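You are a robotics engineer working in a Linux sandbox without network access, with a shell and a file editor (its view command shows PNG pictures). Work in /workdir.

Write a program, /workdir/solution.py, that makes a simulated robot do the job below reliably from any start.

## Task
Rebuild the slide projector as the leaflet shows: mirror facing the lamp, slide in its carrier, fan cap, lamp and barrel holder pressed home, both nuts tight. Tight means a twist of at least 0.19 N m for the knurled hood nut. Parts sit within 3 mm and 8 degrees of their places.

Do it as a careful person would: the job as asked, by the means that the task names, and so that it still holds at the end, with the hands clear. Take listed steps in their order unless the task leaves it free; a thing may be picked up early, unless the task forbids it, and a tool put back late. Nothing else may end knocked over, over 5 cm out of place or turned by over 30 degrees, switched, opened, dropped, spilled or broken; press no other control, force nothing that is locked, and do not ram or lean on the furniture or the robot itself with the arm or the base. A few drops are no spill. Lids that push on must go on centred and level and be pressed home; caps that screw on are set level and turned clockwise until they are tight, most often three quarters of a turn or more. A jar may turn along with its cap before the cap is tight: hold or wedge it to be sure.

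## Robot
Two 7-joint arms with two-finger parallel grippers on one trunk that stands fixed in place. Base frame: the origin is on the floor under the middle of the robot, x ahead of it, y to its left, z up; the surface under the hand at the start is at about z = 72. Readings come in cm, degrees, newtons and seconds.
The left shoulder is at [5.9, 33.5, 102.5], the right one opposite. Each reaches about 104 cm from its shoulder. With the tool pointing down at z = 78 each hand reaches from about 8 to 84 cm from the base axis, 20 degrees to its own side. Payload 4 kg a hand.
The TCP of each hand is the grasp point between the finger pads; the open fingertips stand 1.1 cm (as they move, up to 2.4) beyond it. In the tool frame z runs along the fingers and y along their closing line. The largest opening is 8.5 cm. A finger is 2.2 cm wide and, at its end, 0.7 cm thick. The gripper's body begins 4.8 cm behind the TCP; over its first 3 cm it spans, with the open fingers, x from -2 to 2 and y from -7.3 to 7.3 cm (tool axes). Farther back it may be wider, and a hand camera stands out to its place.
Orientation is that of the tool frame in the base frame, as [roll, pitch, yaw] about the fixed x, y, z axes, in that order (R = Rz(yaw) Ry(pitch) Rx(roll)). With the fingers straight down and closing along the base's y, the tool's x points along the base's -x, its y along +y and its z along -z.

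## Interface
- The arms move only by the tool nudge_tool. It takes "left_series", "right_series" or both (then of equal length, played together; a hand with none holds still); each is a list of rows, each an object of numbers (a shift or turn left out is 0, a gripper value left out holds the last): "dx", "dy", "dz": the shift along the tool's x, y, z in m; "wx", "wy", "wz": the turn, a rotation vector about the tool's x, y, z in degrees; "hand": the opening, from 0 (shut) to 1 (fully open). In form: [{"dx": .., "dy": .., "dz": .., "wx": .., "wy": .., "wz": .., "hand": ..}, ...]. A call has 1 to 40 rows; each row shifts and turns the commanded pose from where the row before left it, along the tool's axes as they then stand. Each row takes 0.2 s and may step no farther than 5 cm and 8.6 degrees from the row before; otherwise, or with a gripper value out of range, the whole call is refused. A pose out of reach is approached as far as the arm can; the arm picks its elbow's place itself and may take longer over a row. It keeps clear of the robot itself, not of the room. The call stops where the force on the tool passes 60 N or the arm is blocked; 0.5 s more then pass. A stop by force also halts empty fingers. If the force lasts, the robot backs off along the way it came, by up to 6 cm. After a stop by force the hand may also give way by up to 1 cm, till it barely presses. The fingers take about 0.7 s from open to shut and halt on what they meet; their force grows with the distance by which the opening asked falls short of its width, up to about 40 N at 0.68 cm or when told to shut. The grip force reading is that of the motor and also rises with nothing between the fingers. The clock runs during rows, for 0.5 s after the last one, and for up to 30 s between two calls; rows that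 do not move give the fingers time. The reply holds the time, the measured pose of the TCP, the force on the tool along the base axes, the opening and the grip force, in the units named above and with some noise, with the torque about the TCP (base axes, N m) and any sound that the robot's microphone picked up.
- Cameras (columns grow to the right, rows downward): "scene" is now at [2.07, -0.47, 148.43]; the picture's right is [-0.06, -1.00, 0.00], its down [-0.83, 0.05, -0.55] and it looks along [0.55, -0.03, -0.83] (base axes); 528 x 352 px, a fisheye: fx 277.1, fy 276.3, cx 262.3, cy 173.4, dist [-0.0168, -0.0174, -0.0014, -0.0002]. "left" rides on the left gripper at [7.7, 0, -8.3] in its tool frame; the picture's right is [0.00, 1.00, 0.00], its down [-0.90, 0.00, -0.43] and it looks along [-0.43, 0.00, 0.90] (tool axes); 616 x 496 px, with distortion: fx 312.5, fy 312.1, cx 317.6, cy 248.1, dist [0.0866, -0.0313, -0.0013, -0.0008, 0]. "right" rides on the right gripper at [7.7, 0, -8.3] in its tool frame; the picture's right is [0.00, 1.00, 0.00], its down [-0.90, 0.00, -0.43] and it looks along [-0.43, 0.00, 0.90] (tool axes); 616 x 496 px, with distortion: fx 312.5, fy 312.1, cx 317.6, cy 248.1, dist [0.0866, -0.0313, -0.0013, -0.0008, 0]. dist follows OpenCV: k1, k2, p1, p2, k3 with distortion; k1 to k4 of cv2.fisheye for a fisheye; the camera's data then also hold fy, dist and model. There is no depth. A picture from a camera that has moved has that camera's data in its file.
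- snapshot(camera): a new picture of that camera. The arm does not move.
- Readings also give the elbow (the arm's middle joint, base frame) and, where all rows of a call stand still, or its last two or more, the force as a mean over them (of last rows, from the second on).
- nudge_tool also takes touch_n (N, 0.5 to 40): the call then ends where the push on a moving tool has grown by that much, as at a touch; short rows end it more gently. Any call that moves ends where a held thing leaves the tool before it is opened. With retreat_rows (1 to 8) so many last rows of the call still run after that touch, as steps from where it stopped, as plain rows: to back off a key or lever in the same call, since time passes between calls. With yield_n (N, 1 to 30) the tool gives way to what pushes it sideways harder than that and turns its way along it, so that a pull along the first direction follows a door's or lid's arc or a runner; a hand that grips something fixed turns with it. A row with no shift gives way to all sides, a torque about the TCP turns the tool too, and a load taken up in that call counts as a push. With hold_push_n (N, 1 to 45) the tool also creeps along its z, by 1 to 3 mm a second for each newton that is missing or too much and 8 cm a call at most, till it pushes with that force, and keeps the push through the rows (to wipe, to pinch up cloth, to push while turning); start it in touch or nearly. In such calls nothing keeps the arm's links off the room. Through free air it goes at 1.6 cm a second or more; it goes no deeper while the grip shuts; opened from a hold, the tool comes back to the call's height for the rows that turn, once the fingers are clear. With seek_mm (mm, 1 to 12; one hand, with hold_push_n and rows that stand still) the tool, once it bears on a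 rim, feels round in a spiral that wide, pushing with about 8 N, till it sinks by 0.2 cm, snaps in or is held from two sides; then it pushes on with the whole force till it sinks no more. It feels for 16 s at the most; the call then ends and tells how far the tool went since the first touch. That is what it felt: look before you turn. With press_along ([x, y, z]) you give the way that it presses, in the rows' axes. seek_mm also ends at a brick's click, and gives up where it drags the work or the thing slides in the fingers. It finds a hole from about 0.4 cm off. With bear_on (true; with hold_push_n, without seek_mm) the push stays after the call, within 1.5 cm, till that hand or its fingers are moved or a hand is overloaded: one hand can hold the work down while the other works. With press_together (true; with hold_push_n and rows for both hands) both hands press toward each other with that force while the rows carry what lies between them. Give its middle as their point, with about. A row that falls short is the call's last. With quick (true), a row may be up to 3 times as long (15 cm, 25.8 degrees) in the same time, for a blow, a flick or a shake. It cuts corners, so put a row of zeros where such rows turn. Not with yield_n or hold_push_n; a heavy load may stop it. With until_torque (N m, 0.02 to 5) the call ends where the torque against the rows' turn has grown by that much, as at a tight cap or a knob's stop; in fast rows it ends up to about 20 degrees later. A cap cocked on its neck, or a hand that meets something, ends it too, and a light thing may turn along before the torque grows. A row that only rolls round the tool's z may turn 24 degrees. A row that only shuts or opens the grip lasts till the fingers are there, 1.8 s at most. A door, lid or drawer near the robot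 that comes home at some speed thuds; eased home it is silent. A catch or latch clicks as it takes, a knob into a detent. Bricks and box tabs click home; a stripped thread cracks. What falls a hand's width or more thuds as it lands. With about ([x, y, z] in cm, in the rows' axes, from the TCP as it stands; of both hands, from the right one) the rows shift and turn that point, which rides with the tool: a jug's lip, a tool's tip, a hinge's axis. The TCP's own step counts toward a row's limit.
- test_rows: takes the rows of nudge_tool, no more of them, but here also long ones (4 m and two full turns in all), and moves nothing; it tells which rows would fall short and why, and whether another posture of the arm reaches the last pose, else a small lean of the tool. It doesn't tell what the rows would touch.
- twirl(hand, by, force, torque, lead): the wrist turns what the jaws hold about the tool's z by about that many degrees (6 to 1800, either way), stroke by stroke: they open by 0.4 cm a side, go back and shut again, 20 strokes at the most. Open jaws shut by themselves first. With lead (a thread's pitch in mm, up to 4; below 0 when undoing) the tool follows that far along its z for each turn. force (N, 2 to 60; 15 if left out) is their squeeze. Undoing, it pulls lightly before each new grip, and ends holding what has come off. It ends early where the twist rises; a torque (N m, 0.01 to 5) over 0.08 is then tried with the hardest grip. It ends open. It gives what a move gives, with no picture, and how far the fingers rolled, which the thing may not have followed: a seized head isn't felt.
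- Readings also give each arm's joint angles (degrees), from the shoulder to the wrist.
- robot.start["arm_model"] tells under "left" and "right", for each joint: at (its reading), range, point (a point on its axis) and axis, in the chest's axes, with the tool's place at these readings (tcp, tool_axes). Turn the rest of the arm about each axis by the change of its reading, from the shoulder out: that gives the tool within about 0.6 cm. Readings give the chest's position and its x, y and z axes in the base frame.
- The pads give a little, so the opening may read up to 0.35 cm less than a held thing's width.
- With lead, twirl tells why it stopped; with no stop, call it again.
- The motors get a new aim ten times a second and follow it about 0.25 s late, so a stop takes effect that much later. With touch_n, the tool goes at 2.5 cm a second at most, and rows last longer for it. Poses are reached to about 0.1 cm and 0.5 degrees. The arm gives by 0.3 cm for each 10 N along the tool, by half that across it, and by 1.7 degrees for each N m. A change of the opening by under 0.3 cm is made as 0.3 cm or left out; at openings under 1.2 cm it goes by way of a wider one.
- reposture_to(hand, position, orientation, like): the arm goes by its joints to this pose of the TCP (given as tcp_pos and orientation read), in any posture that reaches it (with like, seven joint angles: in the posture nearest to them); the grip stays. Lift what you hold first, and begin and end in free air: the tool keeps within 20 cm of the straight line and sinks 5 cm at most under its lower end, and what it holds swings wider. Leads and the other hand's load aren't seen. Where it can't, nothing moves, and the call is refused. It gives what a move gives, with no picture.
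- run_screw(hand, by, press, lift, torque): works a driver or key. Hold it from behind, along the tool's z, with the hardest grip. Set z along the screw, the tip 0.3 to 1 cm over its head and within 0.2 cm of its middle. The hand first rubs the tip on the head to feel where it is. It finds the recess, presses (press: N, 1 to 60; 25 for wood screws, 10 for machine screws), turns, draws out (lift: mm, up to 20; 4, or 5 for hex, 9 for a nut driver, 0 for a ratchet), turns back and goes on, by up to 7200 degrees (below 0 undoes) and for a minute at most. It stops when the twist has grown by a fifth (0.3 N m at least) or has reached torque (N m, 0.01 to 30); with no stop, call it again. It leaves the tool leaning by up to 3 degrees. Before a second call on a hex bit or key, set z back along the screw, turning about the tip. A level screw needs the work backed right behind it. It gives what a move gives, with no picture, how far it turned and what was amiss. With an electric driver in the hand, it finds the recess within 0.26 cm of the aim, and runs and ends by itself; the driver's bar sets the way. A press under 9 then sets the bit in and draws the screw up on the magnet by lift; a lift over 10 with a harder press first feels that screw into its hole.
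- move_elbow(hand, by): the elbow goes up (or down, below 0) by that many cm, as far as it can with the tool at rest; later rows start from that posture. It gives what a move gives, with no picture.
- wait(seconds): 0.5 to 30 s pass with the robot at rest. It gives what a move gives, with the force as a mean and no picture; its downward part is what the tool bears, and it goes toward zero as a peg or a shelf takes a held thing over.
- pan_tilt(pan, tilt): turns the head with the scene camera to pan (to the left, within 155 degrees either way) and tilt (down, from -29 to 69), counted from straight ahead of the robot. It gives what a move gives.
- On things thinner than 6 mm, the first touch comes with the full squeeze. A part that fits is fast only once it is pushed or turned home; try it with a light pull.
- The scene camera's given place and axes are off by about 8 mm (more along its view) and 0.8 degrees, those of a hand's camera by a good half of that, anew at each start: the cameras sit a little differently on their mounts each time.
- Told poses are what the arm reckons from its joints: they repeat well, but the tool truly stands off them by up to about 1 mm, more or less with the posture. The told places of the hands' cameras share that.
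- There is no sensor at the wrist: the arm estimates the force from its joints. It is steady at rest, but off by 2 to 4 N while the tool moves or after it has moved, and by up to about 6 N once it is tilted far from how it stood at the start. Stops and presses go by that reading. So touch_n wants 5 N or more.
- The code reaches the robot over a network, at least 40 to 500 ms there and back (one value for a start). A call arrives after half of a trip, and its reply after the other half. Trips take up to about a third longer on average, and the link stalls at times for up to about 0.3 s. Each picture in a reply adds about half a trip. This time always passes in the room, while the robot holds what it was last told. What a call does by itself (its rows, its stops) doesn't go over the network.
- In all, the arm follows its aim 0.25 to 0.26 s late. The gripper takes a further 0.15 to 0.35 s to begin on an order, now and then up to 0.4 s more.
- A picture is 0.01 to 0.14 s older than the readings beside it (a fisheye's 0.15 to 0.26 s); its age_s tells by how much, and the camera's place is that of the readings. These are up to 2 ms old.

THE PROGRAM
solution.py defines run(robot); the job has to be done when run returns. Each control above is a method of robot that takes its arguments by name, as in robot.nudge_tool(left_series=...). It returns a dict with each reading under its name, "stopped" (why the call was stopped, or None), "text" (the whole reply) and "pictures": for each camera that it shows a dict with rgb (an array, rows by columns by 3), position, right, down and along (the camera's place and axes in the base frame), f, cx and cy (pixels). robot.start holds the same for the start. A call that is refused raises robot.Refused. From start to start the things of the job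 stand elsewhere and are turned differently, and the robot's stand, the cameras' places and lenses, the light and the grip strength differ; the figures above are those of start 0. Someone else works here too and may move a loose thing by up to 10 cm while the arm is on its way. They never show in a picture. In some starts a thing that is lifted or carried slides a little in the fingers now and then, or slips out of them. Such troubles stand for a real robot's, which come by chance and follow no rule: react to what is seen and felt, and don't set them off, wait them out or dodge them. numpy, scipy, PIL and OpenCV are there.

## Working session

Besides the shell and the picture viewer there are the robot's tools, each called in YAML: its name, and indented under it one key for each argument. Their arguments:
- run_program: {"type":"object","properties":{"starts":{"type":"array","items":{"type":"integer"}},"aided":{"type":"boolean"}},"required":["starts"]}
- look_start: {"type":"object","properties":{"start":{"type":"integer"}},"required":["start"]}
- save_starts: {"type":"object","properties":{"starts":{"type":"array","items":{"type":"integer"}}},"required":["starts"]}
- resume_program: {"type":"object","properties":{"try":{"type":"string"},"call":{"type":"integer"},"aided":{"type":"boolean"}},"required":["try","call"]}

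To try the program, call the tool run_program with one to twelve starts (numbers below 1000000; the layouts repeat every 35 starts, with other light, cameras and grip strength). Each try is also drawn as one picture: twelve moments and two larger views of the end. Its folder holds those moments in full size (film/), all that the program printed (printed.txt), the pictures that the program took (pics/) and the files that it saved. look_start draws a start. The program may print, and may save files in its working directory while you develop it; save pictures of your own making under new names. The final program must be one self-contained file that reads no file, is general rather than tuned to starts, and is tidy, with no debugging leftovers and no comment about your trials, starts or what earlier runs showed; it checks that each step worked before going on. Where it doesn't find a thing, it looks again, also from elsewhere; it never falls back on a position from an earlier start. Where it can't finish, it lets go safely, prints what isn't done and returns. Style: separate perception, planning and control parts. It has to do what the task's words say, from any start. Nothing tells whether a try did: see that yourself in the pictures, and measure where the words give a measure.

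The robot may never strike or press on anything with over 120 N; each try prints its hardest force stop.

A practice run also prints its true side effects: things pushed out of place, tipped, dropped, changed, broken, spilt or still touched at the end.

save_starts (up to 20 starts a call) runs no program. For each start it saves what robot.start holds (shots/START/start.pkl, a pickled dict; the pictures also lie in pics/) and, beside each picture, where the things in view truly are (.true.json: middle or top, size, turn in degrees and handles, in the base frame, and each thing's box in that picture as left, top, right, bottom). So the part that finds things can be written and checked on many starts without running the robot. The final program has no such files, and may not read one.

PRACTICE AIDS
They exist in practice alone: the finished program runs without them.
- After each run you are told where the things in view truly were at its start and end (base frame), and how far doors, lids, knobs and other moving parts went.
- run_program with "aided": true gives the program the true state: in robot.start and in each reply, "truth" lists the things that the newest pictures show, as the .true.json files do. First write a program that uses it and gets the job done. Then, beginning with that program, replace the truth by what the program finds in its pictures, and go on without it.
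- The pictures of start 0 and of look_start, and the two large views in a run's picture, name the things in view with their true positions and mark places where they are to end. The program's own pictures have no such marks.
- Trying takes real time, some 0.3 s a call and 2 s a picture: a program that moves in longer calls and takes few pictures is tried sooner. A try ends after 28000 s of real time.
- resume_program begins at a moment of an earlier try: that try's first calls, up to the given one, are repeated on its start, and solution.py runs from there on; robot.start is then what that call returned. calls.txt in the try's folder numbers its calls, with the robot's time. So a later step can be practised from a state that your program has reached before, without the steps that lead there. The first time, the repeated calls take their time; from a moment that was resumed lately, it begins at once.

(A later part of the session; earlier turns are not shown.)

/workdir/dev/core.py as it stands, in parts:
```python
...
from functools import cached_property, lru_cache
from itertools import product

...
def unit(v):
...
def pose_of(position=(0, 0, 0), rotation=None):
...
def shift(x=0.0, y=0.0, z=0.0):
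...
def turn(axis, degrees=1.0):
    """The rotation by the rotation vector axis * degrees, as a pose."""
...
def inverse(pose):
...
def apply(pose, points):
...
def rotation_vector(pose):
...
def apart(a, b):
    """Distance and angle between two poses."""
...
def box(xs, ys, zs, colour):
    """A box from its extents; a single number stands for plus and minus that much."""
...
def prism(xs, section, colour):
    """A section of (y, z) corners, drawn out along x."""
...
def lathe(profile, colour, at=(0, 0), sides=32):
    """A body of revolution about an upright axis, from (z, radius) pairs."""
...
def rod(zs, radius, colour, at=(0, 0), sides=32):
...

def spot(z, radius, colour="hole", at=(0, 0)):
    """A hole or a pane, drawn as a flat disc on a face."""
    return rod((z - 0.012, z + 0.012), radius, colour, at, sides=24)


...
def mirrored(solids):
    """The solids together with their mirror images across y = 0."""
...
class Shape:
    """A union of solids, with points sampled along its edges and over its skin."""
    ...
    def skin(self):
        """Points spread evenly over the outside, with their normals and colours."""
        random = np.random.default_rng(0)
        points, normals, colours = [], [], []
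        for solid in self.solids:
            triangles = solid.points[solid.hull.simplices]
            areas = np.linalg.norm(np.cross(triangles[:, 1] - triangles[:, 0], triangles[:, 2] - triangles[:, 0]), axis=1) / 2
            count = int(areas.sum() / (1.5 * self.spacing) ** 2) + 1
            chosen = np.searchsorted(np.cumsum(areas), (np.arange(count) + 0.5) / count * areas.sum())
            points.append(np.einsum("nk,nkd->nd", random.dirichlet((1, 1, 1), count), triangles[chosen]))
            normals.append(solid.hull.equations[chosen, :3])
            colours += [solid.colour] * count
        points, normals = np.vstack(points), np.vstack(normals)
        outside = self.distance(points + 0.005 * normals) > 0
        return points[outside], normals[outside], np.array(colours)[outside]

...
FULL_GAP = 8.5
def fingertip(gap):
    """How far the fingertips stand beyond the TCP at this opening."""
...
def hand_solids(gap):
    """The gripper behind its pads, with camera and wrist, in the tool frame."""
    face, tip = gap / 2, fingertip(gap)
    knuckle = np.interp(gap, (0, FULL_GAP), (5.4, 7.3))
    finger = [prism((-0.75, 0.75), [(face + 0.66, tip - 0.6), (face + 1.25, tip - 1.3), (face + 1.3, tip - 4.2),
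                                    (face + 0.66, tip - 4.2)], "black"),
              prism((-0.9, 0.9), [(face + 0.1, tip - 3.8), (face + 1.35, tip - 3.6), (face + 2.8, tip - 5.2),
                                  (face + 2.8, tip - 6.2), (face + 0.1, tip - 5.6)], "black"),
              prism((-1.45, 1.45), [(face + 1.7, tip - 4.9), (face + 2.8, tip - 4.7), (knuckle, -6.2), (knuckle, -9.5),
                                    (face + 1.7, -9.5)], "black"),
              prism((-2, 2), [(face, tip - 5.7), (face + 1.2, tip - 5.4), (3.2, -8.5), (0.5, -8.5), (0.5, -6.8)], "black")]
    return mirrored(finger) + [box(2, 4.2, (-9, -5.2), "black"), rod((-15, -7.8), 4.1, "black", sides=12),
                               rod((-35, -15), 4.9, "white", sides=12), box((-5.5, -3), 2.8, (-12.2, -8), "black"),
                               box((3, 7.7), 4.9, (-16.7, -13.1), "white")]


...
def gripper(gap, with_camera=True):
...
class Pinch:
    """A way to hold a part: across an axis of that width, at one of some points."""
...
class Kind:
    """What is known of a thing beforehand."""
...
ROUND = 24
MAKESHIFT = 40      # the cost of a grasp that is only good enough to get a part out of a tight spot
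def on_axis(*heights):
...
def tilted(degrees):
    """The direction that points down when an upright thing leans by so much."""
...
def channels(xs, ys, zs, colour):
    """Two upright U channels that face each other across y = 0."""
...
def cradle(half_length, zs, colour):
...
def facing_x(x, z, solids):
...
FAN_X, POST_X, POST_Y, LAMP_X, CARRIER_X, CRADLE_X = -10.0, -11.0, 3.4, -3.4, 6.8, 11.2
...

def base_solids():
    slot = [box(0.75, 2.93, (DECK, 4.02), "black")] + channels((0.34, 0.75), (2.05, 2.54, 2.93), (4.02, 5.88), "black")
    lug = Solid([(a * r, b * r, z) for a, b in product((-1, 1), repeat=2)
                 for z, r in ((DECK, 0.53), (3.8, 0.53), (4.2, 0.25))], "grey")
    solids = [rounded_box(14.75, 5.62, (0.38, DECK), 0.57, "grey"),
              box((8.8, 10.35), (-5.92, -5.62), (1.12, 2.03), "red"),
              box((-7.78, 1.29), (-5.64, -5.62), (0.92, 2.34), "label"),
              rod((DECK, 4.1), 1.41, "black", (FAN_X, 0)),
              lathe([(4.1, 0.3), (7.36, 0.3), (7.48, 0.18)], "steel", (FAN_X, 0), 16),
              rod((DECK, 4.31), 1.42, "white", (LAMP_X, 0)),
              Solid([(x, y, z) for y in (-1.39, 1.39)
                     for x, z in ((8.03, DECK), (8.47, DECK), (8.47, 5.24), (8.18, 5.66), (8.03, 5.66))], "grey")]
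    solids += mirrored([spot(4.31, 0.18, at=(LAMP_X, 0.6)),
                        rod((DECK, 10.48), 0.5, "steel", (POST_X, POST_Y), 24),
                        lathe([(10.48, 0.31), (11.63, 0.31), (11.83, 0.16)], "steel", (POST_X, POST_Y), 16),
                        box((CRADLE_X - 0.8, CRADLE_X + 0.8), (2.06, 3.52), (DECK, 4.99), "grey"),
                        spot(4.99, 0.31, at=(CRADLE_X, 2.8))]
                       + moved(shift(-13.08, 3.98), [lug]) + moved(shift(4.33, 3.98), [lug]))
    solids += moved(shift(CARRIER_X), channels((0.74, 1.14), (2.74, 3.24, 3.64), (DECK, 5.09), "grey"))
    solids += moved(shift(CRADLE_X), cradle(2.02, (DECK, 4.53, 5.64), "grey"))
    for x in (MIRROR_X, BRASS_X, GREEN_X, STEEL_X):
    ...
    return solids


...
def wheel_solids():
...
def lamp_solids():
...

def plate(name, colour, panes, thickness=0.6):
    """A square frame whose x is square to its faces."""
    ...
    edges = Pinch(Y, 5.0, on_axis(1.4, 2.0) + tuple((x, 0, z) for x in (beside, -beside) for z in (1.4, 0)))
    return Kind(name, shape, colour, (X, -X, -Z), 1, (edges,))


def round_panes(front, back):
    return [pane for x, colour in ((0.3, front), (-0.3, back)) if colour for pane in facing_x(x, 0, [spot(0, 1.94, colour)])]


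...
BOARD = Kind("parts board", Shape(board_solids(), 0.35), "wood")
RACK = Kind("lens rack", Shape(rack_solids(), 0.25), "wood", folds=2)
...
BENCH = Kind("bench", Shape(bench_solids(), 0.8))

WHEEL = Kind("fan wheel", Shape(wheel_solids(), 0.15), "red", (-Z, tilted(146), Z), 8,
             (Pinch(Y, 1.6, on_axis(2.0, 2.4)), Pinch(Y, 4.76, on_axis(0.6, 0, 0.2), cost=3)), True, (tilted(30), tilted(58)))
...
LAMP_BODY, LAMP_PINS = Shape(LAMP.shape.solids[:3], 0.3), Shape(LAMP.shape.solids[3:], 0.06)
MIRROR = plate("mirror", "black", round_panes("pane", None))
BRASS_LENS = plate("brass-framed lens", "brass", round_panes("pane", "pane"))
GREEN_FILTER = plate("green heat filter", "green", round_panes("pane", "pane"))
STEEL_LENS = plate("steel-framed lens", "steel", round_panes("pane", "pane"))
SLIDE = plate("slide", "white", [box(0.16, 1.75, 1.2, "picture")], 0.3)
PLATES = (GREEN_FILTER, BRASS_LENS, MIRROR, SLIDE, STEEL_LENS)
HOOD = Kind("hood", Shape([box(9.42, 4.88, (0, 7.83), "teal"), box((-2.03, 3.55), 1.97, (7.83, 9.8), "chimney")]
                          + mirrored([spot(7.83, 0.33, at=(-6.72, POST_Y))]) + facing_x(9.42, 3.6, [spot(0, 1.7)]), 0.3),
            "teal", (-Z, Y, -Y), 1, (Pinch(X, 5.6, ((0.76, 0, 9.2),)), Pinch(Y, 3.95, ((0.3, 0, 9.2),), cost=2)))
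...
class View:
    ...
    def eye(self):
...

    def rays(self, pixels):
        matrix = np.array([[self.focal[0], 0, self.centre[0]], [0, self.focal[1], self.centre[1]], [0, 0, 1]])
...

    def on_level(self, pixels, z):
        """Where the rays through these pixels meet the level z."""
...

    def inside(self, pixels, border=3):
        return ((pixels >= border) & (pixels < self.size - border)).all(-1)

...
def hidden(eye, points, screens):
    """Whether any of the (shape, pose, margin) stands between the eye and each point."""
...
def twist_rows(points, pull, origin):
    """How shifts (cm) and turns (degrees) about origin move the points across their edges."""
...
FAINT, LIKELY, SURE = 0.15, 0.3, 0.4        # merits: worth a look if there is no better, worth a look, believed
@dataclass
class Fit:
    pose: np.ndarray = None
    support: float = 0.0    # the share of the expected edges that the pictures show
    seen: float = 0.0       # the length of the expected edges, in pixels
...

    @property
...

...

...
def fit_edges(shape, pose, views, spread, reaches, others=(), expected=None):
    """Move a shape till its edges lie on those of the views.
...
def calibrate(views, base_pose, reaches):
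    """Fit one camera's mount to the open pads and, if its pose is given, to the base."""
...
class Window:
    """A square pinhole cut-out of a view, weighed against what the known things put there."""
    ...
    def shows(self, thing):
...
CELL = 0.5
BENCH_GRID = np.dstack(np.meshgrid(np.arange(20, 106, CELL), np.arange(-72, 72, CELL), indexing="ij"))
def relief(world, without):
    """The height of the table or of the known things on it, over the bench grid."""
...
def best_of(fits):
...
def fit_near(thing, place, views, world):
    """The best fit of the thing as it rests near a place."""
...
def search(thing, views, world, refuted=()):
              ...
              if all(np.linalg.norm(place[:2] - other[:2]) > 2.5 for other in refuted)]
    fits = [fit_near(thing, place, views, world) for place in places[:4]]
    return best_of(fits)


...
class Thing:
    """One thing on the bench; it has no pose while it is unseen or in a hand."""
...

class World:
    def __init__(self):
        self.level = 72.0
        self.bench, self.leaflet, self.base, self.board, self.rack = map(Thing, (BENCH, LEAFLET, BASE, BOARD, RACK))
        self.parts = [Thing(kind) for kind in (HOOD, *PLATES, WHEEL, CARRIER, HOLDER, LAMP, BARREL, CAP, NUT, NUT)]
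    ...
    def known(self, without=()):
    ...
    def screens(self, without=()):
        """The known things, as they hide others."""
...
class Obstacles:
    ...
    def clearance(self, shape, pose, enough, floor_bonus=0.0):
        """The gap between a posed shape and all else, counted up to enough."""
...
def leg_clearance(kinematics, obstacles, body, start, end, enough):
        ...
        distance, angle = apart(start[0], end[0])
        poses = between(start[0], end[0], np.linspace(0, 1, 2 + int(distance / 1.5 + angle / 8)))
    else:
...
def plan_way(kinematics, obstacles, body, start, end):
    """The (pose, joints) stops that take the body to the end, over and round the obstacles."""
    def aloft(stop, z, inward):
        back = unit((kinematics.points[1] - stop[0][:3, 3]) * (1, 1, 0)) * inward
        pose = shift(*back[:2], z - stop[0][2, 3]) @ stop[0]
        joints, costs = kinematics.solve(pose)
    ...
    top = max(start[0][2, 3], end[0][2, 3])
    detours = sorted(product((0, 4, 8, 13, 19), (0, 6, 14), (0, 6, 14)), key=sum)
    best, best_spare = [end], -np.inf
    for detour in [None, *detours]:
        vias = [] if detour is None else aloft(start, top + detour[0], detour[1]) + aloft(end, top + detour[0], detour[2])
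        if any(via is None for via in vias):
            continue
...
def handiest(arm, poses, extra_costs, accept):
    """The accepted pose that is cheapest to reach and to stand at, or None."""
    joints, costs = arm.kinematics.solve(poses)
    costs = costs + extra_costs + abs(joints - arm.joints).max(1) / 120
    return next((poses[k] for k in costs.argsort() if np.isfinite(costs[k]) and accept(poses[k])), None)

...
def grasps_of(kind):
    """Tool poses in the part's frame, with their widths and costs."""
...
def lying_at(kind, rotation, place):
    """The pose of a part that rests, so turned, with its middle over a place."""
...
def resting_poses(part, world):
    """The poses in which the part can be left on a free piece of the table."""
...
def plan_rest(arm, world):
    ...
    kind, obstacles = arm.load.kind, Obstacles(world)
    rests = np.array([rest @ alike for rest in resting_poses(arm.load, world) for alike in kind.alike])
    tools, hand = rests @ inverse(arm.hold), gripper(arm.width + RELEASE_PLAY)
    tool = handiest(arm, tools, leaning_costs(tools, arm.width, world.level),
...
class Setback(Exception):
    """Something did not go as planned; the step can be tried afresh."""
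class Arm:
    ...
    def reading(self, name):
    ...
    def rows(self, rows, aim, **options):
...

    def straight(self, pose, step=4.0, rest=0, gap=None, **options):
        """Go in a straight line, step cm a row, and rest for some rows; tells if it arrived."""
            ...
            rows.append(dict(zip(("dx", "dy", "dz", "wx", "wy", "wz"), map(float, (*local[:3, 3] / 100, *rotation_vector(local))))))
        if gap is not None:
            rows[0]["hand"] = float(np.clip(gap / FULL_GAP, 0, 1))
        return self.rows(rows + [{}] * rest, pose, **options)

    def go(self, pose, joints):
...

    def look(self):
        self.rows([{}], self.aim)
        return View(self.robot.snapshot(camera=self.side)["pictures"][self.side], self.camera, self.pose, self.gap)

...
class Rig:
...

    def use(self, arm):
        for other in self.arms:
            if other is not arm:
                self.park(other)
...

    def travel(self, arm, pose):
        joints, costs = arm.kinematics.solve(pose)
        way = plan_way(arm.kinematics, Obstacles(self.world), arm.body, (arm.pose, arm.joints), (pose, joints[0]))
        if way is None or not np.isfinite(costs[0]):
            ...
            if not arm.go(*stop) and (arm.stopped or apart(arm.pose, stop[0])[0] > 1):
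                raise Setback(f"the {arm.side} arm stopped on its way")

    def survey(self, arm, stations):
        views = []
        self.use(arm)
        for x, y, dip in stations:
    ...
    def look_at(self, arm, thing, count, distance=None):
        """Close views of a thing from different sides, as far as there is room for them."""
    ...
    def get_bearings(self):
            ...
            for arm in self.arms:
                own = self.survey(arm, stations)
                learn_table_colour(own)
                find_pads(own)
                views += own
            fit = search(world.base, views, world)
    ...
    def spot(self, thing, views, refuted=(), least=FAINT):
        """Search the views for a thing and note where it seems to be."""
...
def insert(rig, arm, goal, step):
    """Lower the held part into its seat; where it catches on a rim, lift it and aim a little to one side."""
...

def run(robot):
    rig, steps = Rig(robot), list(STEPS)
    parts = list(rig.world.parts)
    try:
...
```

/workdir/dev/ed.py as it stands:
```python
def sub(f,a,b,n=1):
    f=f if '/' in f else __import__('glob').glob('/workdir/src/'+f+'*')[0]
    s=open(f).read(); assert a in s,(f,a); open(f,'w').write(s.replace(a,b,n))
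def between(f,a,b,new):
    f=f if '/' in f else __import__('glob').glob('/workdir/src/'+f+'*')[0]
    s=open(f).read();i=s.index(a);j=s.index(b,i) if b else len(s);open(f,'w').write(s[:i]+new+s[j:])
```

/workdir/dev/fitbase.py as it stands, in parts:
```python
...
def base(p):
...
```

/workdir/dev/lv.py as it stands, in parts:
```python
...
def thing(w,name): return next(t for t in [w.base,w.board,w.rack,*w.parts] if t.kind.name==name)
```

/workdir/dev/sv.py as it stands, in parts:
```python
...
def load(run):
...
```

```bash
cd /workdir; cp -r src dev/src_028; python - <<'E'
import sys; sys.path.insert(0,'dev')
from ed import *
sub('10','''            areas = np.linalg.norm(np.cross(triangles[:, 1] - triangles[:, 0], triangles[:, 2] - triangles[:, 0]), axis=1) / 2
''','''            sides = triangles[:, 1:] - triangles[:, :1]
            areas = np.linalg.norm(np.cross(sides[:, 0], sides[:, 1]), axis=1) / 2
''')
sub('20','''                               rod((-35, -15), 4.9, "white", sides=12), box((-5.5, -3), 2.8, (-12.2, -8), "black"),
''','''                               rod((-35, -15), 4.9, "white", sides=12), box((-5.5, -3), 2.8, (-12.2, -8), "black"),
''')
sub('20','''    return [pane for x, colour in ((0.3, front), (-0.3, back)) if colour for pane in facing_x(x, 0, [spot(0, 1.94, colour)])]
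''','''    return [pane for x in xs for pane in facing_x(x, 0, [spot(0, 1.94, "pane")])]
''')
sub('20','def round_panes(front, back):','def round_panes(*xs):')
sub('20','round_panes("pane", None)','round_panes(0.3)')
sub('20','round_panes("pane", "pane")','round_panes(0.3, -0.3)',9)
between('20','WHEEL = Kind(','MIRROR = plate','''WHEEL = Kind("fan wheel", Shape(wheel_solids(), 0.15), "red", downs=(-Z, tilted(146), Z), folds=8, rolls=True,
             pinches=(Pinch(Y, 1.6, on_axis(2.0, 2.4)), Pinch(Y, 4.76, on_axis(0.6, 0, 0.2), cost=3)),
             tips=(tilted(30), tilted(58)))
CAP = Kind("fan cap", Shape([lathe([(0, 0.8), (1.1, 0.8), (1.18, 0.7)], "white"), spot(0, 0.3)], 0.1), "white",
           downs=(-Z, Z, X), folds=ROUND, rolls=True,
           pinches=(Pinch(Y, 1.6, on_axis(0.85, 0.6, 0.3, 0, 1.15)), Pinch(Z, 1.18, on_axis(0.59), cost=4)))
LAMP = Kind("lamp", Shape(lamp_solids(), 0.15), "blue",
            downs=tuple(turn(Z, a)[:3, 0] for a in (0, 45, 90, 135)), folds=2, rolls=True,
            pinches=(*[Pinch(turn(Z, a)[:3, 1], 2.3, on_axis(3.2, 2.4), cost=0.004 * min(a, 180 - a))
                       for a in range(0, 180, 10)],
                     *[Pinch(turn(Z, a)[:3, 1], 2.3, on_axis(1.6, 4.0, 0.6), cost=MAKESHIFT)
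                       for a in range(0, 180, 15)],
                     Pinch(Z, 6.6, on_axis(2.3), cost=6)))
LAMP_BODY, LAMP_PINS = Shape(LAMP.shape.solids[:3], 0.3), Shape(LAMP.shape.solids[3:], 0.06)
''')
between('20','HOOD = Kind(',None,'''HOOD = Kind("hood", Shape(hood_solids(), 0.3), "teal", downs=(-Z, Y, -Y),
            pinches=(Pinch(X, 5.6, ((0.76, 0, 9.2),)), Pinch(Y, 3.95, ((0.3, 0, 9.2),), cost=2)))
NUT = Kind("hood nut", Shape(nut_solids(), 0.1), "black", downs=(-Z, Z, X, tilted(48.7)), folds=ROUND, rolls=True,
           pinches=(Pinch(Y, 2.4, on_axis(1.2, 0.9, 0.6)), Pinch(Z, 1.46, on_axis(0.73), cost=4)))
CARRIER = Kind("slide carrier", Shape(carrier_solids(), 0.15), "orange", downs=(-Z, X, Z, Y), folds=2,
               pinches=(Pinch(Y, 6.36, on_axis(3.5, 2.6, 1.0) + ((0.3, 0, 3.5), (-0.3, 0, 3.5))),
                        Pinch(X, 1.4, ((0, 2.7, 3.6), (0, -2.7, 3.6), (0, 0, 0.5)), cost=4),
                        Pinch(Z, 0.84, on_axis(0.42), cost=3), Pinch(-Z, 0.84, on_axis(0.42), cost=3)))
BARREL = Kind("lens barrel", Shape(barrel_solids(), 0.2), "black", downs=(tilted(85), -Z, Z), folds=ROUND, rolls=True,
              pinches=(Pinch(Y, 3.95, on_axis(2.9, 2.0)), Pinch(Y, 4.78, on_axis(5.3), cost=3),
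                       Pinch(Z, 6.1, on_axis(3.05), cost=8)))
HOLDER = Kind("barrel holder", Shape(holder_solids(), 0.15), "brass", downs=(X, -Z, Z, Y), folds=2,
              pinches=(Pinch(Y, 6.36, on_axis(3.2, 2.2, 1.2)), Pinch(X, 1.34, on_axis(4.15, 3.9), cost=1),
                       Pinch(Z, 0.71, on_axis(3.93), cost=3), Pinch(-Z, 0.71, on_axis(3.93), cost=3),
                       Pinch(Y, 0.77, ((0, 2.8, 2), (0, -2.8, 2)), cost=4)))
''')
sub('20','''def plate(name, colour''','''def hood_solids():
    return ([box(9.42, 4.88, (0, 7.83), "teal"), box((-2.03, 3.55), 1.97, (7.83, 9.8), "chimney")]
            + mirrored([spot(7.83, 0.33, at=(-6.72, POST_Y))]) + facing_x(9.42, 3.6, [spot(0, 1.7)]))


def nut_solids():
    return [rod((0, 0.58), 0.7, "black"), rod((0.58, 1.46), 1.21, "black"), spot(1.46, 0.31), spot(0, 0.31)]


def carrier_solids():
    return [box(0.7, 3.18, (0, 0.84), "orange")] + channels((0.2, 0.7), (1.82, 2.55, 3.18), (0.84, 4.45), "orange")


def barrel_solids():
    return [rod((0, 4.8), 1.96, "black"), rod((4.8, 6.1), 2.39, "steel"), spot(6.1, 1.68, "pane")]


def holder_solids():
    leg = box(0.67, (2.41, 3.18), (0, 3.58), "brass")
    peg = lathe([(0, 0.29), (-1.05, 0.29), (-1.15, 0.2)], "steel", (0, 2.8), 16)
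    return [box(0.67, 3.18, (3.58, 4.29), "brass")] + mirrored([leg, peg])


def plate(name, colour''')
sub('20','''Kind(name, shape, colour, (X, -X, -Z), 1, (edges,))''','''Kind(name, shape, colour, downs=(X, -X, -Z), pinches=(edges,))''')
between('30','    def on_level','    def inside','')
between('30','    def rays','    def inside','')
E
awk 'length>120{print FILENAME":"FNR": "$0}' src/*.py; grep -n "rays\b" src/*.py dev/dbg.py
```

```text
src/20_shapes.py:33:               prism((-2, 2), [(face, tip - 5.7), (face + 1.2, tip - 5.4), (3.2, -8.5), (0.5, -8.5), (0.5, -6.8)], "black")]
src/30_edges.py:166:         return self.merit > SURE or self.support > 0.68 and self.seen > 300 and self.colours > -0.2 and self.footing > 0.9
src/30_edges.py:196:         support = (lengths * np.minimum(2 * weights, 1) * np.exp(-0.5 * ((offsets - rows @ step) / 0.8) ** 2)).sum() / seen
src/30_edges.py:230:                     by_mount = -twist_rows(apply(inverse(view.tool), points), pull @ view.tool[:3, :3], camera.mount[:3, 3])
src/35_colours.py:66:         solids = [(solid, thing.pose) for thing in world.known(without) if self.shows(thing) for solid in thing.kind.shape.solids]
src/35_colours.py:97:                 cv2.fillConvexPoly(canvas, cv2.convexHull(pixels), labels.get(solid.colour, 0) if labels else 1, shift=4)
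src/40_search.py:16:         cells = np.clip(np.round((points[:, :2] - BENCH_GRID[0, 0]) / CELL).astype(int), 0, np.subtract(heights.shape, 1))
src/40_search.py:34:     inner, outer = (cv2.GaussianBlur(total, (0, 0), w) / (cv2.GaussianBlur(weight, (0, 0), w) + 0.5) for w in (width, 2.5 * width))
src/40_search.py:36:     peaks = (patches == cv2.dilate(patches, np.ones((2 * int(2 * width) + 3,) * 2))) & (patches > max(0.005, 0.25 * patches.max()))
src/40_search.py:70:     return [Window(view, world, [thing], middle, half * size / np.linalg.norm(view.eye - middle), half) for view in views]
src/40_search.py:136:     fit = fit_edges(thing.kind.shape, pose, views, spread or (1, 1, 0.5, tilt, tilt, 10), reaches, world.screens([thing]))
src/40_search.py:241:     rests = [np.r_[np.hypot(*d[:2]) * unit(down[:2]), d[2]] for d in kind.downs] if kind.rolls else [*np.eye(3), *-np.eye(3)]
src/55_ways.py:70:         vias = [] if detour is None else aloft(start, top + detour[0], detour[1]) + aloft(end, top + detour[0], detour[2])
src/55_ways.py:114:         costs.append(((40 - novelty) / 12) ** 2 + ((dip - 65) / 30) ** 2 + farther / 6 + 6 * hidden(eye, points, screens).mean())
src/55_ways.py:120:     return handiest(arm, np.array(poses), np.array(costs), lambda pose: obstacles.clearance(gripper(FULL_GAP), pose, 2.5) >= 2.5)
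src/60_grasps.py:8: PAD_SPOTS = ((0, 1.1, 0.0), (0, 0.55, 0.4), (0.62, 0.48, 0.9), (-0.62, 0.48, 0.9), *[(x, 0.3, MAKESHIFT) for x in (0, 0.62, -0.62)])
src/60_grasps.py:34:                 tools.append(pose_of(point, np.column_stack([np.cross(y, z), y, z])) @ shift(-x, 0, depth - fingertip(pinch.width)))
src/60_grasps.py:127:     on_kits = BENCH.shape.distance(apply(inverse(world.bench.pose), ground.reshape(-1, 3))).reshape(ground.shape[:2]) < 0.2
src/60_grasps.py:192:     steps = np.array([np.r_[0.13 * unit(np.cross(tool[:3, 1], Z)), 0, 0, 0], np.r_[0.13 * tool[:2, 1], 0, 0, 0, 0], np.r_[0, 0, 0, 5 * Z]])
src/70_arm.py:31:         return pose_of(self.reading("tcp_pos"), Rotation.from_euler("xyz", self.reading("orientation"), degrees=True).as_matrix())
src/70_arm.py:76:             rows.append(dict(zip(("dx", "dy", "dz", "wx", "wy", "wz"), map(float, (*local[:3, 3] / 100, *rotation_vector(local))))))
src/75_rig.py:84:             world.base.pose = calibrate(self.look_at(self.use(arm), world.base, 3, 26), world.base.pose, (6, 4, 3, 2, 2))
src/75_rig.py:141:         whole = Thing(Kind(fixture.kind.name, Shape(fixture.kind.shape.solids + solids, 0.3), fixture.kind.mark), fixture.pose)
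src/80_hands.py:174:         part.pose, arm.load = lying_at(part.kind, pose, np.r_[apply(pose, part.kind.shape.middle)[:2], world.level]), None
```

```bash
cd /workdir; python - <<'E'
import sys; sys.path.insert(0,'dev')
from ed import *
sub('20','''              prism((-2, 2), [(face, tip - 5.7), (face + 1.2, tip - 5.4), (3.2, -8.5), (0.5, -8.5), (0.5, -6.8)], "black")]''',
'''              prism((-2, 2), [(face, tip - 5.7), (face + 1.2, tip - 5.4), (3.2, -8.5), (0.5, -8.5),
                              (0.5, -6.8)], "black")]''')
sub('20','''def base_solids():
''','''def base_solids():
    """The base with its spindle, posts, socket, slots and cradle."""
''')
sub('20','def spot(z, radius','def disc(z, radius')
import re
s=open('src/20_shapes.py').read();open('src/20_shapes.py','w').write(re.sub(r'\bspot\(','disc(',s))
sub('30','''        return self.merit > SURE or self.support > 0.68 and self.seen > 300 and self.colours > -0.2 and self.footing > 0.9
''','''        clear = self.support > 0.68 and self.seen > 300
        return self.merit > SURE or (clear and self.colours > -0.2 and self.footing > 0.9)
''')
sub('30','''class Fit:
''','''class Fit:
    """A pose for a thing and how well the pictures bear it out."""
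''')
sub('30','''        support = (lengths * np.minimum(2 * weights, 1) * np.exp(-0.5 * ((offsets - rows @ step) / 0.8) ** 2)).sum() / seen
''','''        agreement = np.minimum(2 * weights, 1) * np.exp(-0.5 * ((offsets - rows @ step) / 0.8) ** 2)
        support = lengths @ agreement / seen
''')
sub('30','''                    by_mount = -twist_rows(apply(inverse(view.tool), points), pull @ view.tool[:3, :3], camera.mount[:3, 3])
''','''                    in_tool = apply(inverse(view.tool), points)
                    by_mount = -twist_rows(in_tool, pull @ view.tool[:3, :3], camera.mount[:3, 3])
''')
sub('35','''        solids = [(solid, thing.pose) for thing in world.known(without) if self.shows(thing) for solid in thing.kind.shape.solids]
''','''        solids = [(solid, thing.pose) for thing in world.known(without) if self.shows(thing)
                  for solid in thing.kind.shape.solids]
''')
sub('35','''                cv2.fillConvexPoly(canvas, cv2.convexHull(pixels), labels.get(solid.colour, 0) if labels else 1, shift=4)
''','''                label = labels.get(solid.colour, 0) if labels else 1
                cv2.fillConvexPoly(canvas, cv2.convexHull(pixels), label, shift=4)
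''')
sub('40','''        cells = np.clip(np.round((points[:, :2] - BENCH_GRID[0, 0]) / CELL).astype(int), 0, np.subtract(heights.shape, 1))
        np.maximum.at(heights, tuple(cells.T), points[:, 2])
''','''        cells = np.round((points[:, :2] - BENCH_GRID[0, 0]) / CELL).astype(int)
        np.maximum.at(heights, tuple(np.clip(cells, 0, np.subtract(heights.shape, 1)).T), points[:, 2])
''')
sub('40','''    inner, outer = (cv2.GaussianBlur(total, (0, 0), w) / (cv2.GaussianBlur(weight, (0, 0), w) + 0.5) for w in (width, 2.5 * width))
''','''    inner, outer = (cv2.GaussianBlur(total, (0, 0), w) / (cv2.GaussianBlur(weight, (0, 0), w) + 0.5)
                    for w in (width, 2.5 * width))
''')
sub('40','''    peaks = (patches == cv2.dilate(patches, np.ones((2 * int(2 * width) + 3,) * 2))) & (patches > max(0.005, 0.25 * patches.max()))
''','''    peaks = patches == cv2.dilate(patches, np.ones((2 * int(2 * width) + 3,) * 2))
    peaks &= patches > max(0.005, 0.25 * patches.max())
''')
sub('40','''    return [Window(view, world, [thing], middle, half * size / np.linalg.norm(view.eye - middle), half) for view in views]
''','''    return [Window(view, world, [thing], middle, half * size / np.linalg.norm(view.eye - middle), half)
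            for view in views]
''')
sub('40','''    fit = fit_edges(thing.kind.shape, pose, views, spread or (1, 1, 0.5, tilt, tilt, 10), reaches, world.screens([thing]))
''','''    spread = spread or (1, 1, 0.5, tilt, tilt, 10)
    fit = fit_edges(thing.kind.shape, pose, views, spread, reaches, world.screens([thing]))
''')
sub('40','''    rests = [np.r_[np.hypot(*d[:2]) * unit(down[:2]), d[2]] for d in kind.downs] if kind.rolls else [*np.eye(3), *-np.eye(3)]
''','''    if kind.rolls:
        rests = [np.r_[np.hypot(*d[:2]) * unit(down[:2]), d[2]] for d in kind.downs]
    else:
        rests = [X, Y, Z, -X, -Y, -Z]
''')
sub('40','''    fits = [fit_near(thing, place, views, world) for place in places[:4]]
    return best_of(fits)
''','''    return best_of(fit_near(thing, place, views, world) for place in places[:4])
''')
sub('45','''class World:
''','''class World:
    """All the things that matter, and the height of the table."""

''')
sub('55','''    detours = sorted(product((0, 4, 8, 13, 19), (0, 6, 14), (0, 6, 14)), key=sum)
    best, best_spare = [end], -np.inf
    for detour in [None, *detours]:
        vias = [] if detour is None else aloft(start, top + detour[0], detour[1]) + aloft(end, top + detour[0], detour[2])
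        if any''','''    detours = (aloft(start, top + up, first) + aloft(end, top + up, last)
               for up, first, last in sorted(product((0, 4, 8, 13, 19), (0, 6, 14), (0, 6, 14)), key=sum))
    best, best_spare = [end], -np.inf
    for vias in chain([[]], detours):
        if any''')
sub('00','from itertools import product','from itertools import chain, product')
sub('55','''    def aloft(stop, z, inward):
''','''    def aloft(stop, z, inward):
        """A stop above this one and nearer to the shoulder: none if it is no different, None if out of reach."""
''')
sub('55','''        costs.append(((40 - novelty) / 12) ** 2 + ((dip - 65) / 30) ** 2 + farther / 6 + 6 * hidden(eye, points, screens).mean())
''','''        covered = hidden(eye, points, screens).mean()
        costs.append(((40 - novelty) / 12) ** 2 + ((dip - 65) / 30) ** 2 + farther / 6 + 6 * covered)
''')
sub('55','''    return handiest(arm, np.array(poses), np.array(costs), lambda pose: obstacles.clearance(gripper(FULL_GAP), pose, 2.5) >= 2.5)
''','''    return handiest(arm, np.array(poses), np.array(costs),
                    lambda pose: obstacles.clearance(gripper(FULL_GAP), pose, 2.5) >= 2.5)
''')
sub('60','''(-0.62, 0.48, 0.9), *[(x''','''(-0.62, 0.48, 0.9),
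             *[(x''')
sub('60','''                tools.append(pose_of(point, np.column_stack([np.cross(y, z), y, z])) @ shift(-x, 0, depth - fingertip(pinch.width)))
''','''                at_point = pose_of(point, np.column_stack([np.cross(y, z), y, z]))
                tools.append(at_point @ shift(-x, 0, depth - fingertip(pinch.width)))
''')
sub('60','''    on_kits = BENCH.shape.distance(apply(inverse(world.bench.pose), ground.reshape(-1, 3))).reshape(ground.shape[:2]) < 0.2
    free = (relief(world, without) < world.level + 0.1) & ~on_kits & (ground[..., 0] > 28)
''','''    to_kits = BENCH.shape.distance(apply(inverse(world.bench.pose), ground.reshape(-1, 3))).reshape(ground.shape[:2])
    free = (relief(world, without) < world.level + 0.1) & (to_kits >= 0.2) & (ground[..., 0] > 28)
''')
sub('60','''    steps = np.array([np.r_[0.13 * unit(np.cross(tool[:3, 1], Z)), 0, 0, 0], np.r_[0.13 * tool[:2, 1], 0, 0, 0, 0], np.r_[0, 0, 0, 5 * Z]])
''','''    steps = np.array([np.r_[0.13 * unit(np.cross(tool[:3, 1], Z)), 0, 0, 0],
                      np.r_[0.13 * tool[:2, 1], 0, 0, 0, 0],
                      np.r_[0, 0, 0, 5 * Z]])
''')
sub('60','''    rests = np.array([rest @ alike for rest in resting_poses(arm.load, world) for alike in kind.alike])
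''','''    rests = np.reshape([rest @ alike for rest in resting_poses(arm.load, world) for alike in kind.alike], (-1, 4, 4))
''')
sub('55','''    """The accepted pose that is cheapest to reach and to stand at, or None."""
''','''    """The accepted pose that is cheapest to reach and to stand at, or None."""
    if not len(poses):
        return None
''')
sub('70','''        return pose_of(self.reading("tcp_pos"), Rotation.from_euler("xyz", self.reading("orientation"), degrees=True).as_matrix())
''','''        rotation = Rotation.from_euler("xyz", self.reading("orientation"), degrees=True)
        return pose_of(self.reading("tcp_pos"), rotation.as_matrix())
''')
sub('70','''            rows.append(dict(zip(("dx", "dy", "dz", "wx", "wy", "wz"), map(float, (*local[:3, 3] / 100, *rotation_vector(local))))))
''','''            values = np.r_[local[:3, 3] / 100, rotation_vector(local)].tolist()
            rows.append(dict(zip(("dx", "dy", "dz", "wx", "wy", "wz"), values)))
''')
between('70','    def straight','        poses = between','''    def straight(self, pose, step=4.0, **options):
        """Go in a straight line, step cm a row; tells if it arrived."""
        distance, angle = apart(self.aim, pose)
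        count = int(np.clip(np.ceil(max(distance / step, angle / 7)), 1, 40))
''')
sub('70','''        if gap is not None:
            rows[0]["hand"] = float(np.clip(gap / FULL_GAP, 0, 1))
        return self.rows(rows + [{}] * rest, pose, **options)
''','''        return self.rows(rows, pose, **options)
''')
sub('70','''    def look(self):
''','''    def look(self):
        """A picture from the hand's camera, once the arm has come to rest."""
''')
sub('75','''    def use(self, arm):
''','''    def use(self, arm):
        """Park the other arm, so that this one has the bench to itself."""
''')
sub('75','''    def travel(self, arm, pose):
''','''    def travel(self, arm, pose):
        """Take the hand and its load to a pose through free air."""
''')
sub('75','''    def survey(self, arm, stations):
''','''    def survey(self, arm, stations):
        """Views of the arm's side of the bench from high up."""
''')
sub('75','''                own = self.survey(arm, stations)
''','''                own = self.survey(arm, stations)
                if not own:
                    raise Setback(f"the {arm.side} arm gets no view of the bench")
''')
sub('75','''            world.base.pose = calibrate(self.look_at(self.use(arm), world.base, 3, 26), world.base.pose, (6, 4, 3, 2, 2))
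''','''            close = self.look_at(self.use(arm), world.base, 3, 26)
            if not close:
                raise Setback(f"the {arm.side} arm gets no view of the base")
            world.base.pose = calibrate(close, world.base.pose, (6, 4, 3, 2, 2))
''')
sub('75','''        whole = Thing(Kind(fixture.kind.name, Shape(fixture.kind.shape.solids + solids, 0.3), fixture.kind.mark), fixture.pose)
''','''        shape = Shape(fixture.kind.shape.solids + solids, 0.3)
        whole = Thing(Kind(fixture.kind.name, shape, fixture.kind.mark), fixture.pose)
''')
sub('80','''        part.pose, arm.load = lying_at(part.kind, pose, np.r_[apply(pose, part.kind.shape.middle)[:2], world.level]), None
''','''        below = np.r_[apply(pose, part.kind.shape.middle)[:2], world.level]
        part.pose, arm.load = lying_at(part.kind, pose, below), None
''')
sub('75','''                raise Setback(f"the {arm.side} arm stopped on its way")
''','''                lost = arm.load is not None and not arm.holding
                raise Setback(f"the {arm.load.kind.name} fell" if lost else f"the {arm.side} arm stopped on its way")
''')
sub('90','''def run(robot):
''','''def run(robot):
    """Do the steps in their order, as far as they succeed, and say what is left."""
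''')
E
grep -n "rest=\|gap=" src/*.py | grep straight; awk 'length>120{print FILENAME":"FNR": "$0}' src/*.py; dev/build.sh dev/dbg.py; cd dev; python - <<'E'
import core,core_027,numpy as np
for n in 'BASE BOARD RACK WHEEL CAP LAMP MIRROR BRASS_LENS GREEN_FILTER STEEL_LENS SLIDE HOOD NUT CARRIER BARREL HOLDER'.split():
    a,b=getattr(core,n),getattr(core_027,n)
    ok=np.allclose(a.shape.corners,b.shape.corners) and a.shape.spacing==b.shape.spacing and (a.shape.colours==b.shape.colours).all() and a.mark==b.mark and np.allclose(a.downs,b.downs) and a.folds==b.folds and a.rolls==b.rolls and np.allclose(a.tips,b.tips) and np.allclose(a.shape.cloud,b.shape.cloud)
    if a.pinches: ok=ok and all(np.allclose(x,y) for x,y in zip(core.grasps_of(a),core_027.grasps_of(b)))
    print(n,ok,end='; ')
E
```

```text
src/70_arm.py:68:    def straight(self, pose, step=4.0, rest=0, gap=None, **options):
src/30_edges.py:166:         return self.merit > SURE or self.support > 0.68 and self.seen > 300 and self.colours > -0.2 and self.footing > 0.9
src/30_edges.py:196:         support = (lengths * np.minimum(2 * weights, 1) * np.exp(-0.5 * ((offsets - rows @ step) / 0.8) ** 2)).sum() / seen
src/30_edges.py:230:                     by_mount = -twist_rows(apply(inverse(view.tool), points), pull @ view.tool[:3, :3], camera.mount[:3, 3])
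src/35_colours.py:66:         solids = [(solid, thing.pose) for thing in world.known(without) if self.shows(thing) for solid in thing.kind.shape.solids]
src/35_colours.py:97:                 cv2.fillConvexPoly(canvas, cv2.convexHull(pixels), labels.get(solid.colour, 0) if labels else 1, shift=4)
src/40_search.py:16:         cells = np.clip(np.round((points[:, :2] - BENCH_GRID[0, 0]) / CELL).astype(int), 0, np.subtract(heights.shape, 1))
src/40_search.py:34:     inner, outer = (cv2.GaussianBlur(total, (0, 0), w) / (cv2.GaussianBlur(weight, (0, 0), w) + 0.5) for w in (width, 2.5 * width))
src/40_search.py:36:     peaks = (patches == cv2.dilate(patches, np.ones((2 * int(2 * width) + 3,) * 2))) & (patches > max(0.005, 0.25 * patches.max()))
src/40_search.py:70:     return [Window(view, world, [thing], middle, half * size / np.linalg.norm(view.eye - middle), half) for view in views]
src/40_search.py:136:     fit = fit_edges(thing.kind.shape, pose, views, spread or (1, 1, 0.5, tilt, tilt, 10), reaches, world.screens([thing]))
src/40_search.py:241:     rests = [np.r_[np.hypot(*d[:2]) * unit(down[:2]), d[2]] for d in kind.downs] if kind.rolls else [*np.eye(3), *-np.eye(3)]
src/55_ways.py:70:         vias = [] if detour is None else aloft(start, top + detour[0], detour[1]) + aloft(end, top + detour[0], detour[2])
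src/55_ways.py:114:         costs.append(((40 - novelty) / 12) ** 2 + ((dip - 65) / 30) ** 2 + farther / 6 + 6 * hidden(eye, points, screens).mean())
src/55_ways.py:120:     return handiest(arm, np.array(poses), np.array(costs), lambda pose: obstacles.clearance(gripper(FULL_GAP), pose, 2.5) >= 2.5)
src/60_grasps.py:8: PAD_SPOTS = ((0, 1.1, 0.0), (0, 0.55, 0.4), (0.62, 0.48, 0.9), (-0.62, 0.48, 0.9), *[(x, 0.3, MAKESHIFT) for x in (0, 0.62, -0.62)])
src/60_grasps.py:34:                 tools.append(pose_of(point, np.column_stack([np.cross(y, z), y, z])) @ shift(-x, 0, depth - fingertip(pinch.width)))
src/60_grasps.py:127:     on_kits = BENCH.shape.distance(apply(inverse(world.bench.pose), ground.reshape(-1, 3))).reshape(ground.shape[:2]) < 0.2
src/60_grasps.py:192:     steps = np.array([np.r_[0.13 * unit(np.cross(tool[:3, 1], Z)), 0, 0, 0], np.r_[0.13 * tool[:2, 1], 0, 0, 0, 0], np.r_[0, 0, 0, 5 * Z]])
src/70_arm.py:31:         return pose_of(self.reading("tcp_pos"), Rotation.from_euler("xyz", self.reading("orientation"), degrees=True).as_matrix())
src/70_arm.py:76:             rows.append(dict(zip(("dx", "dy", "dz", "wx", "wy", "wz"), map(float, (*local[:3, 3] / 100, *rotation_vector(local))))))
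src/75_rig.py:84:             world.base.pose = calibrate(self.look_at(self.use(arm), world.base, 3, 26), world.base.pose, (6, 4, 3, 2, 2))
src/75_rig.py:141:         whole = Thing(Kind(fixture.kind.name, Shape(fixture.kind.shape.solids + solids, 0.3), fixture.kind.mark), fixture.pose)
src/80_hands.py:174:         part.pose, arm.load = lying_at(part.kind, pose, np.r_[apply(pose, part.kind.shape.middle)[:2], world.level]), None
BASE True; BOARD True; RACK True; WHEEL True; CAP True; LAMP True; MIRROR True; BRASS_LENS True; GREEN_FILTER True; STEEL_LENS True; SLIDE True; HOOD True; NUT True; CARRIER True; BARREL True; HOLDER True; Traceback (most recent call last):
  File "<stdin>", line 10, in <module>
  File "/workdir/dev/ed.py", line 3, in sub
    s=open(f).read(); assert a in s,(f,a); open(f,'w').write(s.replace(a,b,n))
                             ^^^^^^
AssertionError: ('/workdir/src/20_shapes.py', 'def spot(z, radius')
```

```bash
cd /workdir && ls src dev && awk 'length>120{print FILENAME":"FNR": "$0}' src/*.py; cat dev/ed.py; cat dev/build.sh
```

```text
dev:
ba0.py
base.pkl
base2.pkl
base3.pkl
build.sh
cam.py
core.py
core_023.py
core_027.py
cs.pkl
cs.py
cs2.py
dbg.py
dimfit.py
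drops.py
e.py
e1.py
e2.py
e3.py
e4.py
ed.py
fitbase.py
fitbase3.py
fitboard.py
fitfing.py
fitparts.py
fitparts2.py
fitparts3.py
fp.py
gt.pkl
gt.py
ins.py
lg.sh
lib0.py
ls.py
lv.py
m.png
m1.png
mont.py
nb.py
o1.txt
o2.txt
ortho.py
r.png
rackM.pkl
slides.pkl
src_021
src_022
src_023
src_024
src_026
src_027
src_028
st.sh
sv.py
t.py
t1.py
t10.py
t11.py
t12.py
t13.py
t14.py
t15.py
t2.py
t3.py
t4.py
t5.py
t6.py
t7.py
t8.py
t9.py
tab.py
tab.txt
tp.py
ts.py

src:
00_head.py
10_geometry.py
20_shapes.py
30_edges.py
35_colours.py
40_search.py
45_world.py
50_kinematics.py
55_ways.py
60_grasps.py
70_arm.py
75_rig.py
80_hands.py
90_job.py
src/30_edges.py:166:         return self.merit > SURE or self.support > 0.68 and self.seen > 300 and self.colours > -0.2 and self.footing > 0.9
src/30_edges.py:196:         support = (lengths * np.minimum(2 * weights, 1) * np.exp(-0.5 * ((offsets - rows @ step) / 0.8) ** 2)).sum() / seen
src/30_edges.py:230:                     by_mount = -twist_rows(apply(inverse(view.tool), points), pull @ view.tool[:3, :3], camera.mount[:3, 3])
src/35_colours.py:66:         solids = [(solid, thing.pose) for thing in world.known(without) if self.shows(thing) for solid in thing.kind.shape.solids]
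src/35_colours.py:97:                 cv2.fillConvexPoly(canvas, cv2.convexHull(pixels), labels.get(solid.colour, 0) if labels else 1, shift=4)
src/40_search.py:16:         cells = np.clip(np.round((points[:, :2] - BENCH_GRID[0, 0]) / CELL).astype(int), 0, np.subtract(heights.shape, 1))
src/40_search.py:34:     inner, outer = (cv2.GaussianBlur(total, (0, 0), w) / (cv2.GaussianBlur(weight, (0, 0), w) + 0.5) for w in (width, 2.5 * width))
src/40_search.py:36:     peaks = (patches == cv2.dilate(patches, np.ones((2 * int(2 * width) + 3,) * 2))) & (patches > max(0.005, 0.25 * patches.max()))
src/40_search.py:70:     return [Window(view, world, [thing], middle, half * size / np.linalg.norm(view.eye - middle), half) for view in views]
src/40_search.py:136:     fit = fit_edges(thing.kind.shape, pose, views, spread or (1, 1, 0.5, tilt, tilt, 10), reaches, world.screens([thing]))
src/40_search.py:241:     rests = [np.r_[np.hypot(*d[:2]) * unit(down[:2]), d[2]] for d in kind.downs] if kind.rolls else [*np.eye(3), *-np.eye(3)]
src/55_ways.py:70:         vias = [] if detour is None else aloft(start, top + detour[0], detour[1]) + aloft(end, top + detour[0], detour[2])
src/55_ways.py:114:         costs.append(((40 - novelty) / 12) ** 2 + ((dip - 65) / 30) ** 2 + farther / 6 + 6 * hidden(eye, points, screens).mean())
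src/55_ways.py:120:     return handiest(arm, np.array(poses), np.array(costs), lambda pose: obstacles.clearance(gripper(FULL_GAP), pose, 2.5) >= 2.5)
src/60_grasps.py:8: PAD_SPOTS = ((0, 1.1, 0.0), (0, 0.55, 0.4), (0.62, 0.48, 0.9), (-0.62, 0.48, 0.9), *[(x, 0.3, MAKESHIFT) for x in (0, 0.62, -0.62)])
src/60_grasps.py:34:                 tools.append(pose_of(point, np.column_stack([np.cross(y, z), y, z])) @ shift(-x, 0, depth - fingertip(pinch.width)))
src/60_grasps.py:127:     on_kits = BENCH.shape.distance(apply(inverse(world.bench.pose), ground.reshape(-1, 3))).reshape(ground.shape[:2]) < 0.2
src/60_grasps.py:192:     steps = np.array([np.r_[0.13 * unit(np.cross(tool[:3, 1], Z)), 0, 0, 0], np.r_[0.13 * tool[:2, 1], 0, 0, 0, 0], np.r_[0, 0, 0, 5 * Z]])
src/70_arm.py:31:         return pose_of(self.reading("tcp_pos"), Rotation.from_euler("xyz", self.reading("orientation"), degrees=True).as_matrix())
src/70_arm.py:76:             rows.append(dict(zip(("dx", "dy", "dz", "wx", "wy", "wz"), map(float, (*local[:3, 3] / 100, *rotation_vector(local))))))
src/75_rig.py:84:             world.base.pose = calibrate(self.look_at(self.use(arm), world.base, 3, 26), world.base.pose, (6, 4, 3, 2, 2))
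src/75_rig.py:141:         whole = Thing(Kind(fixture.kind.name, Shape(fixture.kind.shape.solids + solids, 0.3), fixture.kind.mark), fixture.pose)
src/80_hands.py:174:         part.pose, arm.load = lying_at(part.kind, pose, np.r_[apply(pose, part.kind.shape.middle)[:2], world.level]), None
def sub(f,a,b,n=1):
    f=f if '/' in f else __import__('glob').glob('/workdir/src/'+f+'*')[0]
    s=open(f).read(); assert a in s,(f,a); open(f,'w').write(s.replace(a,b,n))
def between(f,a,b,new):
    f=f if '/' in f else __import__('glob').glob('/workdir/src/'+f+'*')[0]
    s=open(f).read();i=s.index(a);j=s.index(b,i) if b else len(s);open(f,'w').write(s[:i]+new+s[j:])
#!/bin/bash
# build.sh [extra files] -> solution.py ; always also dev/core.py (importable)
cd /workdir; cat src/*.py > dev/core.py; cat dev/core.py "$@" > solution.py
```

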